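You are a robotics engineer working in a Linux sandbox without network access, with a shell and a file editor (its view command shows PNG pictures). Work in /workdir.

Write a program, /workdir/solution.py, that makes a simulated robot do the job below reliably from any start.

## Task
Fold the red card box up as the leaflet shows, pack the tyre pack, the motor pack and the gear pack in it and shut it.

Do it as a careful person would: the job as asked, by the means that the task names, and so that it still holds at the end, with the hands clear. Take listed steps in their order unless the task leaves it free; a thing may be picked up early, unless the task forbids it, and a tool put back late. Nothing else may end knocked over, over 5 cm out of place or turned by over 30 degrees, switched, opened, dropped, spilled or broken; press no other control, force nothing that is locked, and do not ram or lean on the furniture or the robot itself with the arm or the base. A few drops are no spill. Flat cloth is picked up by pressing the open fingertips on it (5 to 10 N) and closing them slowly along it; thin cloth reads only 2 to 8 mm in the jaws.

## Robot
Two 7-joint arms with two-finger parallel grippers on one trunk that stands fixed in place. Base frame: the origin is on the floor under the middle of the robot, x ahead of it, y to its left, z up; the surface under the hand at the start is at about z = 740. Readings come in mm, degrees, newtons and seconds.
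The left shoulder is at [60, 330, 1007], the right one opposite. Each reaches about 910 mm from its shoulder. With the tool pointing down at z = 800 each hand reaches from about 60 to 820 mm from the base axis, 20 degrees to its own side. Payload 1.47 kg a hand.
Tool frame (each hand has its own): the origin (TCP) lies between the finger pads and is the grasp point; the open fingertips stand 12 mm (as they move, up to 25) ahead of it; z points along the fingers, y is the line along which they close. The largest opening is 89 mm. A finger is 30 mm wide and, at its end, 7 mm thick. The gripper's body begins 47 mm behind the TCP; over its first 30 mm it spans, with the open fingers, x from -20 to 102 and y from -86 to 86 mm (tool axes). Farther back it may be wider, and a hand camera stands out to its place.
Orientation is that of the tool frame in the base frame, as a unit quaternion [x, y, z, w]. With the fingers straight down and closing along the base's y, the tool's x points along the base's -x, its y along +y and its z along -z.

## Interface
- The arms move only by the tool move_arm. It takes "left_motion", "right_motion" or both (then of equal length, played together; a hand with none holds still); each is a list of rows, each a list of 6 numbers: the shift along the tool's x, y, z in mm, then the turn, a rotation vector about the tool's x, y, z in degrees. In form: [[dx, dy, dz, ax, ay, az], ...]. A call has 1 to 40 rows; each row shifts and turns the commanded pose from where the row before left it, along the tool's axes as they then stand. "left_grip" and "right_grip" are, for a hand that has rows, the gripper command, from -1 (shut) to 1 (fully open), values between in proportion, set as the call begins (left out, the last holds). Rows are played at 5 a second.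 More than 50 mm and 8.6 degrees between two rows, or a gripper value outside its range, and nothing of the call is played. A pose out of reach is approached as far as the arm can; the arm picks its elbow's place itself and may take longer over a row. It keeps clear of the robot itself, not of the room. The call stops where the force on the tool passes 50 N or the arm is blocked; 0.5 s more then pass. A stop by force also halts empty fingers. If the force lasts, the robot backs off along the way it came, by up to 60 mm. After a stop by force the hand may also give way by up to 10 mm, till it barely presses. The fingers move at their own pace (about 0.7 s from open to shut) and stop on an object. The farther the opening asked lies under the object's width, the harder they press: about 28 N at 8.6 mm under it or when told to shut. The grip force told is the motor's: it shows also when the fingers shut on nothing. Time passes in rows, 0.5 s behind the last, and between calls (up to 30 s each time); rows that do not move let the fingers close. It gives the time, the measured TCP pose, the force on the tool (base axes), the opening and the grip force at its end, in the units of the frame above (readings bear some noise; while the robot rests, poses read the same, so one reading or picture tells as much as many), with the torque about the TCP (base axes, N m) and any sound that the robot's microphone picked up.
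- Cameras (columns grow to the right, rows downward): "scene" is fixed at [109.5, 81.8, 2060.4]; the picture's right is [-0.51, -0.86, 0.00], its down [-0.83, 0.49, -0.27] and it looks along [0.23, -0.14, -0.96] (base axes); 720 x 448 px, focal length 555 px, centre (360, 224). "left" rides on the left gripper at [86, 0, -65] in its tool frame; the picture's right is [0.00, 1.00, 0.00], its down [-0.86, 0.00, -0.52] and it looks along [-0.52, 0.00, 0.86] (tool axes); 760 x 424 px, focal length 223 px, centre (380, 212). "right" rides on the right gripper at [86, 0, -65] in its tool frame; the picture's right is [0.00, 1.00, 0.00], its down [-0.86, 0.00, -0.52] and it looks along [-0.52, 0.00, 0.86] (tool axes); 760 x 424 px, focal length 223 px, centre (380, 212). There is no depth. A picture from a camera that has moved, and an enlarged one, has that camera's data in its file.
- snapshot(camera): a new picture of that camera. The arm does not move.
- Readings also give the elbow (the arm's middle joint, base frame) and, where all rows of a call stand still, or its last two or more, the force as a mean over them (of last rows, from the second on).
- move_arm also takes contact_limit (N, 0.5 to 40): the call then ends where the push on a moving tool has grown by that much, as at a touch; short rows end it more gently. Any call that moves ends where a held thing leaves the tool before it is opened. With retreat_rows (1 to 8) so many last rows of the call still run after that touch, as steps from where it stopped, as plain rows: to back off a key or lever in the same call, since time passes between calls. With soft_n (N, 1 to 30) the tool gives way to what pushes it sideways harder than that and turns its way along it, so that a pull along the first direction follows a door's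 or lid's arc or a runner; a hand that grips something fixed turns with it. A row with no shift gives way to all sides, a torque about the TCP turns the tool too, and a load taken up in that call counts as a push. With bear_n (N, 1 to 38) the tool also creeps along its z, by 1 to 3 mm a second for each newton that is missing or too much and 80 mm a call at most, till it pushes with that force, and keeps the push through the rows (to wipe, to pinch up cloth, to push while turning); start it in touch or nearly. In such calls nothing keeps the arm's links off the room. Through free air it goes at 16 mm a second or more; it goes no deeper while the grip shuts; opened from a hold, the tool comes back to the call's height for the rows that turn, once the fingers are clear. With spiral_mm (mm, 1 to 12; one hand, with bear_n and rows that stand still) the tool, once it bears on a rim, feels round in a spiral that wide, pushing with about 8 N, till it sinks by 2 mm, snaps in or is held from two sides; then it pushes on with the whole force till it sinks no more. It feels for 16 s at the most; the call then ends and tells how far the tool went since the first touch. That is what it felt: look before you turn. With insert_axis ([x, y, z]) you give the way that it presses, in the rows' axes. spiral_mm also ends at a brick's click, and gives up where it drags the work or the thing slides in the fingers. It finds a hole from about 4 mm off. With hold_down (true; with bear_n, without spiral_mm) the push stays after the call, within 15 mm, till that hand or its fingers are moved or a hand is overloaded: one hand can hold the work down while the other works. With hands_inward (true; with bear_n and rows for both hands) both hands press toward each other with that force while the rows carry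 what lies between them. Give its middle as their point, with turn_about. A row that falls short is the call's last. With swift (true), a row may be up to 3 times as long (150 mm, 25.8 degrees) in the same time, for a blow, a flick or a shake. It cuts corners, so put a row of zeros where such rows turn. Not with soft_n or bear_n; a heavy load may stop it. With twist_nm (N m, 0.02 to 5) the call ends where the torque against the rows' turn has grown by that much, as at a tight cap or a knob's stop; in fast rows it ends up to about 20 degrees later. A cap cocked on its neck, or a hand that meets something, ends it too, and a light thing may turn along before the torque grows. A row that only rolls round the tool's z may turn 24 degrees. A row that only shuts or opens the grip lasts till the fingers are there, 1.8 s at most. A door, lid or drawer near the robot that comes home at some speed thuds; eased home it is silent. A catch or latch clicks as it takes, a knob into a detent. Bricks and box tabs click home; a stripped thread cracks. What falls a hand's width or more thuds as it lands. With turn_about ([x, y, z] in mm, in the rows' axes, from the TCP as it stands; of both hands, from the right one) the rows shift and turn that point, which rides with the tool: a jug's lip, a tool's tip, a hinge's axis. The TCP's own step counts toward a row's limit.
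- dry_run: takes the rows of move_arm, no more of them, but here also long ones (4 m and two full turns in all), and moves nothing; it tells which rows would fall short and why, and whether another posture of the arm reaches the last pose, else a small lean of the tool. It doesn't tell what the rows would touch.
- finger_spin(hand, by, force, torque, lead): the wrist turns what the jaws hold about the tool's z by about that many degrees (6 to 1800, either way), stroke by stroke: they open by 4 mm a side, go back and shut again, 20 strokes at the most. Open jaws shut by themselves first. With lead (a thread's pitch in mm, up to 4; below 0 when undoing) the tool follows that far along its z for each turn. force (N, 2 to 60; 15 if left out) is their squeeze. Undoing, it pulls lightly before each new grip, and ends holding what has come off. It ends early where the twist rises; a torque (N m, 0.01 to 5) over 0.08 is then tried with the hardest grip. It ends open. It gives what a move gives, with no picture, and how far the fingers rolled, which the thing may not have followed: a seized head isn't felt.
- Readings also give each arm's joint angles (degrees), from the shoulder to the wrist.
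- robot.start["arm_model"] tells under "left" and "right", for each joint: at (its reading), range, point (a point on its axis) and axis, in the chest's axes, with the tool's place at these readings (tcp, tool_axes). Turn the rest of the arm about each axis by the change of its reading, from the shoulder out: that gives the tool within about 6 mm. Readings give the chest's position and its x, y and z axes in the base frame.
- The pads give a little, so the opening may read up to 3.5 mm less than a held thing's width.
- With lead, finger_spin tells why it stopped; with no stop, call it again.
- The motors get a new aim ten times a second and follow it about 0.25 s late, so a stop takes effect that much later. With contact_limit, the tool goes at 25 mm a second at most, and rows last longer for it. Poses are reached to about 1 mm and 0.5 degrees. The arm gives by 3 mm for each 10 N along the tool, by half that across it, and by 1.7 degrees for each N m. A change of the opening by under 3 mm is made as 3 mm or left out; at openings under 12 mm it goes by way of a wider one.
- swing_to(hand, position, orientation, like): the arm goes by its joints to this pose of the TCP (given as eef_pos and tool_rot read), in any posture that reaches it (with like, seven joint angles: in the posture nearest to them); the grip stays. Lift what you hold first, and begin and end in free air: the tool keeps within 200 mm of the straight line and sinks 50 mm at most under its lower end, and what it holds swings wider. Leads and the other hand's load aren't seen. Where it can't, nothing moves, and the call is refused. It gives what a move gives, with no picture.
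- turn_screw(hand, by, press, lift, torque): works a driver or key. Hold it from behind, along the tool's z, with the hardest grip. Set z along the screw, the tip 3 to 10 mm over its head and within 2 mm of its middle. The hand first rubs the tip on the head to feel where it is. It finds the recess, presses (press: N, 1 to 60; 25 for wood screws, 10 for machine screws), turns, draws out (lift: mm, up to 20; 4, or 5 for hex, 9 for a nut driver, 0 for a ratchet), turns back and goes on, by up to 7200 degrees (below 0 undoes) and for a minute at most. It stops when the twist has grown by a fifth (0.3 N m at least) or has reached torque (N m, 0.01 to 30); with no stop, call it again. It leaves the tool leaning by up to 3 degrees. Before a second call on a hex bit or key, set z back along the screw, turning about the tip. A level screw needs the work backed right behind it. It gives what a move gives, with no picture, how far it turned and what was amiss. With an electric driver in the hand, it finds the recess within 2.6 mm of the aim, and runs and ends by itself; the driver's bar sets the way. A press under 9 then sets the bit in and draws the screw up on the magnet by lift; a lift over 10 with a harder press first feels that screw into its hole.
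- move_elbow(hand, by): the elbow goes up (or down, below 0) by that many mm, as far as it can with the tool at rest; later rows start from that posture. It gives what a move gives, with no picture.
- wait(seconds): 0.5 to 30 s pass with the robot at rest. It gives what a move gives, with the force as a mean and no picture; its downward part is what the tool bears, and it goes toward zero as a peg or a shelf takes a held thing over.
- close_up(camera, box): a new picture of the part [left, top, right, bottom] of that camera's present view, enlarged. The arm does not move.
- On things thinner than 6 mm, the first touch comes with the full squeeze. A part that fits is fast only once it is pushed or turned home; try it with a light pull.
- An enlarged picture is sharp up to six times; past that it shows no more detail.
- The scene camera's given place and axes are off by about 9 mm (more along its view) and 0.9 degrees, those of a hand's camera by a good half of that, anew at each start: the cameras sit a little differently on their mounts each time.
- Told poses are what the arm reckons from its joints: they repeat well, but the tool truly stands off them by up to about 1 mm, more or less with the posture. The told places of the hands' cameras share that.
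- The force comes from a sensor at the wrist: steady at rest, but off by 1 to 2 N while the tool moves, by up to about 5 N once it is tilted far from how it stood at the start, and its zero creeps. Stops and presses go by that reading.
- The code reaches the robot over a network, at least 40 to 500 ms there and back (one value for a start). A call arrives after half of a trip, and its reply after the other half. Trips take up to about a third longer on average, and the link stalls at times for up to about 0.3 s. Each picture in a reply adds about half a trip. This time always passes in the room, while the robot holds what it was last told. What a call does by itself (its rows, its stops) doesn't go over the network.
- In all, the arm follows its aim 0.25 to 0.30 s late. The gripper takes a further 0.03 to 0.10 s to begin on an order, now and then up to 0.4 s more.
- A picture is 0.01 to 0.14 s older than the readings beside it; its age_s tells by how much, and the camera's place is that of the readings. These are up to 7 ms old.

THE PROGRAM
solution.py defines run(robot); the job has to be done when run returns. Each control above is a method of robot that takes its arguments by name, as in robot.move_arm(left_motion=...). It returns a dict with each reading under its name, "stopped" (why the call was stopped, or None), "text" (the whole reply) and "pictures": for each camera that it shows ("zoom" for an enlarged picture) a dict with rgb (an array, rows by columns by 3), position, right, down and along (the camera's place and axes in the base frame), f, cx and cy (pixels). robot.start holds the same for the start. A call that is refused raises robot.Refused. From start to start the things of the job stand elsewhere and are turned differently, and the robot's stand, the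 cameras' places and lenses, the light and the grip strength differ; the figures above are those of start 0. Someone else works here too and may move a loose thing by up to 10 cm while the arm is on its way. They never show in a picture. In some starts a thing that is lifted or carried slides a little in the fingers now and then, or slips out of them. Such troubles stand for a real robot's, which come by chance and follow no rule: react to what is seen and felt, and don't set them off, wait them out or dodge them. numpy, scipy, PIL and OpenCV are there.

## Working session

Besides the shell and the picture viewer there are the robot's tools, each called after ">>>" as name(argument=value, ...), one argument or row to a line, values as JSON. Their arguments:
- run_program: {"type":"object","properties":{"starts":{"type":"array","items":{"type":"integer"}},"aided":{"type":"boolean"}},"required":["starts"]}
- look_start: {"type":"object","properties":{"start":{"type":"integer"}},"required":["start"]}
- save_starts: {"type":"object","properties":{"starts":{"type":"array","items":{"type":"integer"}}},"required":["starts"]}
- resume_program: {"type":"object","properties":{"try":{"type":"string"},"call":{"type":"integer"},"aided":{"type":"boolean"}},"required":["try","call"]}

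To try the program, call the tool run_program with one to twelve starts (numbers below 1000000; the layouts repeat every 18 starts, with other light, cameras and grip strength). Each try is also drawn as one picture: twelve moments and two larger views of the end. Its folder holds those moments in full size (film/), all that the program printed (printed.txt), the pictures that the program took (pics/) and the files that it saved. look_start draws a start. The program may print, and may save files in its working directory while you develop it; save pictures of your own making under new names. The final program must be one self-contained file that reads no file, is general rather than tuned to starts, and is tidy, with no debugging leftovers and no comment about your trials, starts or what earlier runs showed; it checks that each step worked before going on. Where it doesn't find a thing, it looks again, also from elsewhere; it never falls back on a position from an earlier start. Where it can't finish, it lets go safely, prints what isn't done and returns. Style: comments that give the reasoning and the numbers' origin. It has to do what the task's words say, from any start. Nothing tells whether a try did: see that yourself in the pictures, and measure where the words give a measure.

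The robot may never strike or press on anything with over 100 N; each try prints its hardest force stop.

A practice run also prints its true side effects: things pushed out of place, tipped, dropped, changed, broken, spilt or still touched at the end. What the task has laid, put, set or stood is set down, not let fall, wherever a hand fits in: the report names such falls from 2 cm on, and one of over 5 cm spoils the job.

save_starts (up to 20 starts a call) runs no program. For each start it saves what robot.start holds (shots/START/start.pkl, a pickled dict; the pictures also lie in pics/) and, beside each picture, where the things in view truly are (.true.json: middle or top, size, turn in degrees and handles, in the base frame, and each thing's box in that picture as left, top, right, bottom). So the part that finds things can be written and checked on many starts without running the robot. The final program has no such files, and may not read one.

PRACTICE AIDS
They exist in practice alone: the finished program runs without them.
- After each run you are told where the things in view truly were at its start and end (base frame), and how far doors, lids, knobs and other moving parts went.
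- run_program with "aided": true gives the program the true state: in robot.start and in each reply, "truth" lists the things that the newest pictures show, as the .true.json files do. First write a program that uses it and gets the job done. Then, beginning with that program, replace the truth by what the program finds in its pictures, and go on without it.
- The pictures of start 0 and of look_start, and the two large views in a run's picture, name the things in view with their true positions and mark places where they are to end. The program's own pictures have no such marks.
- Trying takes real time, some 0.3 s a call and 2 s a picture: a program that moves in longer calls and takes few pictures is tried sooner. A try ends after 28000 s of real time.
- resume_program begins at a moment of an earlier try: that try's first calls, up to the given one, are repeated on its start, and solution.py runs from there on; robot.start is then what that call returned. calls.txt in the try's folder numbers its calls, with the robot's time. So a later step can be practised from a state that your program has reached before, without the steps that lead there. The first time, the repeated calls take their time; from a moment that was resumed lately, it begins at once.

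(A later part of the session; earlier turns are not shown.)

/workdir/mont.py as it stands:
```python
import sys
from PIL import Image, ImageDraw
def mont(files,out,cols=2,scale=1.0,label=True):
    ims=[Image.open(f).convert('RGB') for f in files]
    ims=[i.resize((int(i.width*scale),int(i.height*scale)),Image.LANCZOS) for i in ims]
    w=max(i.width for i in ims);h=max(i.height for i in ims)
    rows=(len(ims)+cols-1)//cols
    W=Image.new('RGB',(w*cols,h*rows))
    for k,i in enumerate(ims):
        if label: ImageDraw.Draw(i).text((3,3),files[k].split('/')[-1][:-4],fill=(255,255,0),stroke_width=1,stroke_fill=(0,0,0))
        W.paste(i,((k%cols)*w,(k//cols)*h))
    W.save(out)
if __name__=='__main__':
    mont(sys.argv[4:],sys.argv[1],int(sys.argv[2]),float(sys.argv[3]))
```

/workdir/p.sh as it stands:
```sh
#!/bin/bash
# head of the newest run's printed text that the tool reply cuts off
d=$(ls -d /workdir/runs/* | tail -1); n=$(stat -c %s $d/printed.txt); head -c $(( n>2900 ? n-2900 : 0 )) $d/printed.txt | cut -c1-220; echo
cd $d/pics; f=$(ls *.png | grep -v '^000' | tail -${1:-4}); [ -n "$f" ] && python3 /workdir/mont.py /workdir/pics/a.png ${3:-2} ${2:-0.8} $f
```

>>> resume_program(
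  try="023_start5",
  call=173,
  aided=true,
)

```text
start 5: the program ran to its end; ended at 805 s after 115 calls; force stops 0; side effects: none; picture: runs/024_start5/film.png
truly, at the start (base frame, mm): red card box middle [422.0, 102.0, 741.0], turned -90.0 degrees; tyre pack middle [435.0, -186.0, 751.0], turned -72.0 degrees; red card box inside top [424.0, 102.0, 743.0], turned -90.0 degrees; motor pack middle [506.0, 319.0, 752.0], turned 82.0 degrees; gear pack middle [587.0, 300.0, 750.0], turned -127.0 degrees; red card box right side middle [421.0, -5.0, 741.0], turned to 0.0 degrees (shut 90.0, open 0.0); red card box right back ear middle [503.0, -5.0, 741.0], turned to 0.0 degrees (shut 90.0, open 0.0); red card box right front ear middle [337.0, -4.0, 741.0], turned to -0.0 degrees (shut 90.0, open 0.0); red card box right lid wing middle [583.0, 4.0, 741.0], turned to 0.0 degrees (shut 90.0, open 0.0); red card box back wall middle [504.0, 102.0, 741.0], turned to -0.0 degrees (shut 90.0, open 0.0); red card box front wall middle [340.0, 103.0, 741.0], turned to -0.0 degrees (shut 90.0, open 0.0); red card box lid middle [581.0, 101.0, 741.0], turned to -0.0 degrees (shut 90.0, open 0.0); scrap tray middle [520.0, 450.0, 751.0], turned -93.0 degrees; red card box wall top middle [316.0, 103.0, 741.0], turned to -0.0 degrees (shut 90.0, open 0.0); red thumb nut middle [540.0, 587.0, 791.0], turned -90.0 degrees; red card box inner wall middle [292.0, 103.0, 741.0], turned to -0.0 degrees (shut 90.0, open 0.0)
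truly, at the end (base frame, mm): red card box middle [341.0, 120.0, 741.0], turned -71.0 degrees; tyre pack middle [435.0, -186.0, 751.0], turned -72.0 degrees; red card box inside top [343.0, 120.0, 743.0], turned -71.0 degrees; motor pack middle [506.0, 319.0, 752.0], turned 82.0 degrees; gear pack middle [587.0, 300.0, 750.0], turned -127.0 degrees; red card box wall top middle [286.0, 100.0, 783.0], turned to 80.6 degrees (shut 90.0, open 0.0); red card box inner wall middle [290.0, 102.0, 763.0], turned to 98.2 degrees (shut 90.0, open 0.0); red card box front wall middle [283.0, 99.0, 762.0], turned to 89.3 degrees (shut 90.0, open 0.0); red card box left side middle [313.0, 202.0, 762.0], turned to 89.4 degrees (shut 90.0, open 0.0); red card box right side middle [370.0, 38.0, 762.0], turned to 88.5 degrees (shut 90.0, open 0.0); red card box right back ear middle [419.0, 80.0, 762.0], turned to 85.2 degrees (shut 90.0, open 0.0); red card box left back ear middle [377.0, 200.0, 762.0], turned to 85.5 degrees (shut 90.0, open 0.0); red card box left lid wing middle [448.0, 261.0, 793.0], turned to 0.4 degrees (shut 90.0, open 0.0); red card box back wall middle [416.0, 146.0, 752.0], turned to 31.4 degrees (shut 90.0, open 0.0); red card box lid middle [479.0, 168.0, 792.0], turned to -1.0 degrees (shut 90.0, open 0.0); red card box lid flap middle [514.0, 181.0, 832.0], turned to 101.9 degrees (shut 90.0, open 0.0)
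truly, parts that move: red card box right side turns from 90 (shut) to 0 (open) degrees: 0 at the start, 0 to 90.4 on the way, 88.5 at the end; red card box right back ear turns from 90 (shut) to 0 (open) degrees: 0 at the start, 0 to 85.6 on the way, 85.2 at the end; red card box right front ear turns from 90 (shut) to 0 (open) degrees: -0 at the start, -0 to -0 on the way, -0 at the end; red card box right lid wing turns from 90 (shut) to 0 (open) degrees: 0 at the start, 0 to 0.7 on the way, 0.6 at the end; red card box back wall turns from 90 (shut) to 0 (open) degrees: -0 at the start, -0 to 35.2 on the way, 31.4 at the end; red card box front wall turns from 90 (shut) to 0 (open) degrees: -0 at the start, -0 to 89.4 on the way, 89.3 at the end; red card box lid turns from 90 (shut) to 0 (open) degrees: -0 at the start, -1.1 to 0.2 on the way, -1 at the end; red card box wall top turns from 90 (shut) to 0 (open) degrees: -0 at the start, -0 to 80.6 on the way, 80.6 at the end
.2] g 0.0   box 343 120 -71 12 
  !! off left 151 [-148.8, 70.4, 143.1, 175.4, -19.4, 59.4, -90.8]
  !! off left 151 [-148.8, 70.4, 143.1, 175.4, -19.4, 59.4, -90.7]
grip l t757 [143.6 -15.6 135.8] F [0.3 1.  0.5] g 0.0  fW=89 box 341 120 -71  [-149   70  143  175  -19   59  -91]
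  !! off right 86 [38.3, 70.6, 55.7, 20.2, -51.8, 97.3, -144.0]
behind r t759 [  7.3 196.1 156.5] F [ 0.3  0.1 -0.8] g 0.0   box 341 120 -71  [  38   71   56   20  -52   97 -144]
  !! off right 86 [8.9, 39.3, 64.3, 80.5, -35.2, 81.8, -126.2]
wall r t764 [  7.3  67.7 221.7] F [ 0.   0.  -0.7] g 0.0   box 341 120 -71  
  !! off right 86 [2.6, 33.5, 68.7, 90.7, -31.7, 77.9, -124.0]
lid r t766 [  8.1  28.1 221.8] F [-0.3  0.2 -0.7] g 0.0   box 341 120 -71  
  !! off right 86 [-3.2, 29.0, 73.0, 100.5, -29.0, 72.7, -122.1]
lid r t769 [  7.8  -8.1 207.2] F [-0.2 -0.3 -0.5] g 0.0   box 341 120 -71  
  !! off right 86 [-7.0, 26.5, 75.8, 108.5, -28.0, 67.2, -120.1]
lid r t771 [  7.4 -35.6 182.1] F [-0.1  0.6 -0.6] g 0.0   box 341 120 -71  
  !! off left 151 [-148.8, 70.4, 143.1, 175.4, -19.4, 59.4, -90.6]
  !! off left 150 [-148.3, 76.8, 149.5, 162.9, -13.7, 77.6, -90.7]
left l t774 [175.8 -14.9 219.2] F [0.4 1.  0.1] g 24.8   box 341 120 -71  
  !! off right 87 [-7.8, 26.1, 76.1, 111.6, -28.3, 64.6, -119.2]
lid r t776 [  7.9 -44.8 167.7] F [-0.4  0.  -0.8] g 0.0   box 341 120 -71  
  !! off right 86 [-7.6, 26.3, 75.7, 113.5, -28.9, 62.8, -118.4]
lid r t778 [  7.8 -49.4 155.8] F [-0.2  0.5 -0.5] g 0.0   box 341 120 -71  
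  !! off right 86 [-7.2, 26.6, 75.0, 114.7, -29.5, 61.4, -117.7]
lid r t780 [  7.9 -52.1 146.4] F [ 0.4 -0.  -1. ] g 0.0   box 341 120 -71  
  !! off right 86 [-6.8, 26.9, 74.3, 115.8, -30.2, 60.2, -117.1]
lid r t782 [  7.9 -54.4 138.1] F [-0.1  0.4 -0.6] g 0.0   box 341 120 -71  
  !! off right 86 [-6.2, 27.3, 73.6, 116.4, -30.8, 59.2, -116.6]
lid r t784 [  7.8 -55.6 131. ] F [-0.1  0.4 -0.5] g 0.0   box 341 120 -71  
  !! off right 87 [-5.9, 27.5, 73.2, 116.7, -31.1, 58.8, -116.3]
lid r t785 [  7.5 -56.5 128.1] F [-0.1 -0.1 -0.6] g 0.0   box 341 120 -71  
  !! off right 86 [-5.7, 27.7, 72.9, 116.8, -31.3, 58.6, -116.2]
lid r t787 [  7.5 -56.5 125.9] F [-0.3  0.  -0.2] g 0.0   box 341 120 -71  
  !! off right 86 [-6.2, 27.2, 73.6, 116.5, -30.7, 59.2, -116.5]
off r t800 [  7.6 -56.6 131. ] F [ 0.3 -0.1 -0.7] g 0.0   box 341 120 -71  
  !! off right 86 [-14.5, 21.1, 84.7, 107.1, -22.2, 72.2, -122.0]
off r t803 [  7.3 -56.7 230.9] F [ 0.1  0.3 -0.8] g 0.0   box 341 120 -71
```

```bash
cd /workdir; ./p.sh 4 1.0 2; d=$(ls -d runs/* | tail -1); python3 mont.py pics/a.png 2 1.0 $(ls $d/pics/*.png | tail -4)
```

```text
  !! off right 26 [-31.9, 61.5, 72.2, 118.7, -69.8, 19.2, -104.7]
   lateral [ 13.5 -10.3  33.7]
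   lateral [-2.1  1.5 34.7]
hold r t516 [ 29.  166.4   3.1] F [-0.3 -0.4 34.5] g 0.0  bW=31 inW=98 LbE=86 LS=90 LidFl=102 RbE=86 RS=88 Wtop=80 box 381 97 -89 31 [ -22   69   66  103  -61   38 -117]
  !! off left 148 [-167.6, -5.0, 172.7, 122.3, 3.2, 52.6, -175.6]
  !! off left 150 [-167.0, -5.9, 172.0, 123.8, 3.5, 50.3, -176.0]
table l t520 [198.5 159.8 122.7] F [ 0.4 -0.1 -0.1] g 34.0   box 381 97 -89 31 [-167   -6  172  124    4   50 -176]
  !! off left 141 [-159.5, 0.6, 166.5, 109.2, 1.8, 71.2, -172.3]
  !! off left 139 [-158.1, 0.2, 166.7, 109.3, 1.9, 70.7, -170.8]
pre l t529 [168.2 161.1 250. ] F [ 0.2  0.  -0.3] g 34.0   box 381 97 -89 31 
  !! off left 138 [-157.5, 0.0, 166.7, 109.3, 2.0, 70.5, -170.2]
pre l t530 [162.7 161.  248.8] F [0.6 0.  0.1] g 34.0   box 381 97 -89 31 
  !! off left 138 [-156.9, -0.3, 166.8, 109.1, 2.1, 70.3, -169.6]
pre l t532 [157.3 161.5 247.4] F [0.8 0.  0. ] g 34.0   box 381 97 -89 31 
  !! off left 137 [-156.2, -0.5, 166.8, 109.2, 2.1, 70.0, -168.9]
pre l t534 [150.7 161.2 245.9] F [ 0.3 -0.1  0. ] g 34.0   box 381 97 -89 31 
  !! off left 144 [-135.0, -6.4, 144.7, 119.9, 6.8, 54.8, -172.8]
arc l t542 [151.7 161.  148.8] F [0.3 0.1 0. ] g 34.0   box 381 97 -89 31 
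  !! off left 150 [-167.0, -4.9, 171.9, 122.5, 3.2, 52.6, -175.8]
  !! off left 142 [-160.2, 0.8, 167.1, 109.4, 1.8, 71.2, -172.5]
  !! off left 140 [-158.7, 0.2, 167.2, 109.3, 1.9, 70.7, -170.9]
pre l t553 [169.1 161.  250.2] F [ 0.3 -0.3 -0.3] g 34.0   box 381 97 -89 31 
  !! off left 139 [-158.2, -0.1, 167.2, 109.2, 2.0, 70.5, -170.4]
pre l t554 [164.1 161.4 248.7] F [ 0.4 -0.4  0. ] g 34.0   box 381 97 -89 31 
  !! off left 139 [-157.5, -0.3, 167.3, 109.1, 2.1, 70.3, -169.7]
pre l t556 [157.5 161.5 247.8] F [0.5 0.  0. ] g 34.0   box 381 97 -89 31 
  !! off left 138 [-156.8, -0.6, 167.3, 109.1, 2.1, 70.1, -169.0]
pre l t558 [151.4 161.5 246.3] F [ 0.5 -0.1  0.2] g 34.0   box 381 97 -89 31 
  !! off left 143 [-135.6, -6.5, 145.3, 119.9, 6.8, 54.6, -172.8]
arc l t566 [151.9 161.2 147.6] F [ 0.5 -0.6  0.2] g 34.0   box 381 97 -89 31 
  !! off left 150 [-169.6, -4.7, 174.4, 122.8, 2.9, 52.4, -175.7]
  !! off left 141 [-162.8, 0.6, 169.5, 109.4, 1.9, 71.0, -172.7]
  !! off left 140 [-161.3, 0.2, 169.6, 109.4, 1.9, 70.6, -171.2]
pre l t577 [170.9 161.2 249.3] F [ 0.2 -0.5  0.1] g 34.0   box 381 97 -89 31 
  !! off left 139 [-160.7, 0.0, 169.6, 109.4, 2.0, 70.3, -170.5]
pre l t579 [164.8 161.3 248. ] F [ 0.8 -0.2  0.1] g 34.0   box 381 97 -89 31 
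  !! off left 139 [-160.0, -0.2, 169.6, 109.3, 2.0, 70.2, -169.8]
pre l t580 [159.2 161.2 247.1] F [ 0.2 -0.2  0.4] g 34.0   box 381 97 -89 31 
  !! off left 138 [-159.3, -0.5, 169.7, 109.2, 2.1, 70.0, -169.1]
pre l t582 [152.5 161.4 245.9] F [0.4 0.  0.3] g 34.0   box 381 97 -89 31 
  !! off left 143 [-135.1, -6.4, 144.7, 120.0, 6.8, 54.7, -173.0]
arc l t590 [152.7 161.  148. ] F [ 0.5 -0.3  0.3] g 34.0   box 381 97 -89 31 
  !! off left 150 [-167.4, -4.6, 172.2, 122.8, 3.2, 52.6, -175.8]
  !! off left 142 [-160.7, 0.8, 167.4, 109.5, 1.8, 71.1, -172.7]
  !! off left 140 [-159.0, 0.2, 167.5, 109.3, 1.9, 70.6, -170.9]
pre l t601 [169.  161.1 249.8] F [ 0.4 -0.1  0.5] g 34.0   box 381 97 -89 31 
  !! off left 139 [-158.4, -0.1, 167.5, 109.2, 2.0, 70.5, -170.3]
pre l t603 [163.8 161.8 248.6] F [ 0.3 -0.5  0.3] g 34.0   box 381 97 -89 31 
  !! off left 138 [-157.8, -0.3, 167.6, 109.2, 2.0, 70.2, -169.6]
pre l t605 [157.3 161.2 247.3] F [ 0.7 -0.1  0.6] g 34.0   box 381 97 -89 31 
  !! off left 138 [-157.2, -0.6, 167.6, 109.1, 2.1, 70.1, -169.1]
pre l t606 [152.1 161.7 246.2] F [0.6 0.  0.3] g 34.0   box 381 97 -89 31 
  !! off left 144 [-137.5, -6.3, 147.1, 120.0, 6.4, 54.7, -172.7]
arc l t615 [153.3 161.1 147.8] F [0.8 0.1 0.5] g 34.0   box 381 97 -89 31 
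  !! off left 151 [-167.3, -4.6, 171.9, 122.8, 3.2, 52.6, -176.0]
  !! off left 145 [-163.0, -1.7, 167.1, 119.1, 2.6, 59.2, -176.0]
up l t621 [205.1 160.  178.6] F [ 0.7 -0.1  0. ] g 34.0   box 381 97 -89 31 
  !! off left 145 [-162.9, -1.6, 167.1, 119.2, 2.6, 59.2, -175.9]
  !! off left 140 [-141.5, -7.6, 151.7, 121.2, 7.5, 52.1, -173.0]
over l t627 [125.9 160.5 132.1] F [ 0.3 -0.1  0.3] g 0.0   box 381 97 -89 31 [-142   -8  152  121    8   52 -173]
held l t638 [125.9 160.5 132.1] F [0.3 0.1 0.2] g 0.0   box 381 97 -89 31 
  !! off left 140 [-139.5, -0.2, 145.2, 114.2, 2.7, 65.6, -174.2]
free l t641 [168.7 160.6 218.4] F [0.4 0.4 0.3] g 0.0   box 381 97 -89 31 
  !! off left 147 [-137.6, 5.1, 141.6, 107.2, -11.1, 77.7, -172.3]
  !! off right 27 [-25.7, 61.2, 76.2, 102.9, -51.8, 49.1, -117.5]
  !! off left 126 [-125.5, 15.3, 141.6, 119.9, 7.6, 67.2, -164.9]
  !! off left 136 [-62.6, 17.9, 74.6, 125.9, -0.5, 45.7, -167.9]
hold l t657 [102.8 154.2  93.2] F [0.9 0.9 0.1] g 0.0   box 370 95 -89  [ -57   22   68  128   -5   40 -166]
table r t661 [121.6 170.8   1.1] F [ 0.4  0.1 -0.9] g 34.0 STOP  box 377 95 -89 27 [ -23   61   65  103  -59   53 -116]
pre r t664 [108.7 171.5   0.9] F [ 1.4 -0.8  2. ] g 34.0   box 375 96 -88 28 
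pre r t666 [102.7 171.2   0.9] F [1.4 0.2 1.9] g 34.0   box 373 98 -86 28 
pre r t668 [ 96.2 171.    1. ] F [ 2.  -0.4  2.4] g 34.4   box 371 101 -85 28 
pre r t670 [ 90.8 171.6   0.8] F [ 1.7 -0.3  2.3] g 34.4   box 369 102 -83 28 
arc r t673 [ 75.  171.   23.3] F [-0.3  0.  -0.5] g 34.0   box 359 107 -80 19 
pre r t679 [107.  170.8   0.9] F [ 1.7 -0.4  2.3] g 34.4   box 353 112 -78 12 
pre r t680 [100.5 171.2   0.9] F [ 1.7 -0.9  2.6] g 34.4   box 351 113 -76 12 
pre r t682 [ 95.  171.    0.8] F [ 1.9 -0.3  2.6] g 34.4   box 349 114 -75 12 
pre r t684 [ 88.5 170.8   1. ] F [ 0.3 -0.  -0.2] g 34.0   box 348 116 -73 12 
arc r t687 [ 75.4 171.1  23.1] F [-0.4  0.3 -0.6] g 34.0   box 343 120 -71 12 
pre r t693 [107.1 171.    1. ] F [ 1.7 -0.7  2.4] g 34.4   box 343 120 -71 12 
pre r t695 [100.9 171.1   0.9] F [ 2.  -0.3  3. ] g 34.4   box 343 120 -71 12 
pre r t697 [ 94.5 171.3   1. ] F [ 0.2 -0.5 -0.4] g 34.0   box 343 120 -71 12 
pre r t699 [ 88.5 171.3   0.8] F [1.1 0.9 1.7] g 34.0   box 343 120 -71 12 
arc r t702 [ 75.2 171.2  23.3] F [ 0.1  0.1 -0.7] g 34.0   box 343 120 -71 12 
pre r t708 [104.8 171.2   1. ] F [0.2 0.6 1.9] g 34.0   box 343 120 -71 12 
pre r t710 [ 98.7 170.7   1. ] F [ 0.1 -0.3 -0.3] g 34.0   box 343 120 -71 12 
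pre r t712 [ 92.9 171.3   1. ] F [0.8 0.3 1.2] g 34.0   box 343 120 -71 12 
pre r t714 [ 88.1 170.7   0.9] F [2.3 0.2 2.3] g 34.4   box 343 120 -71 12
```

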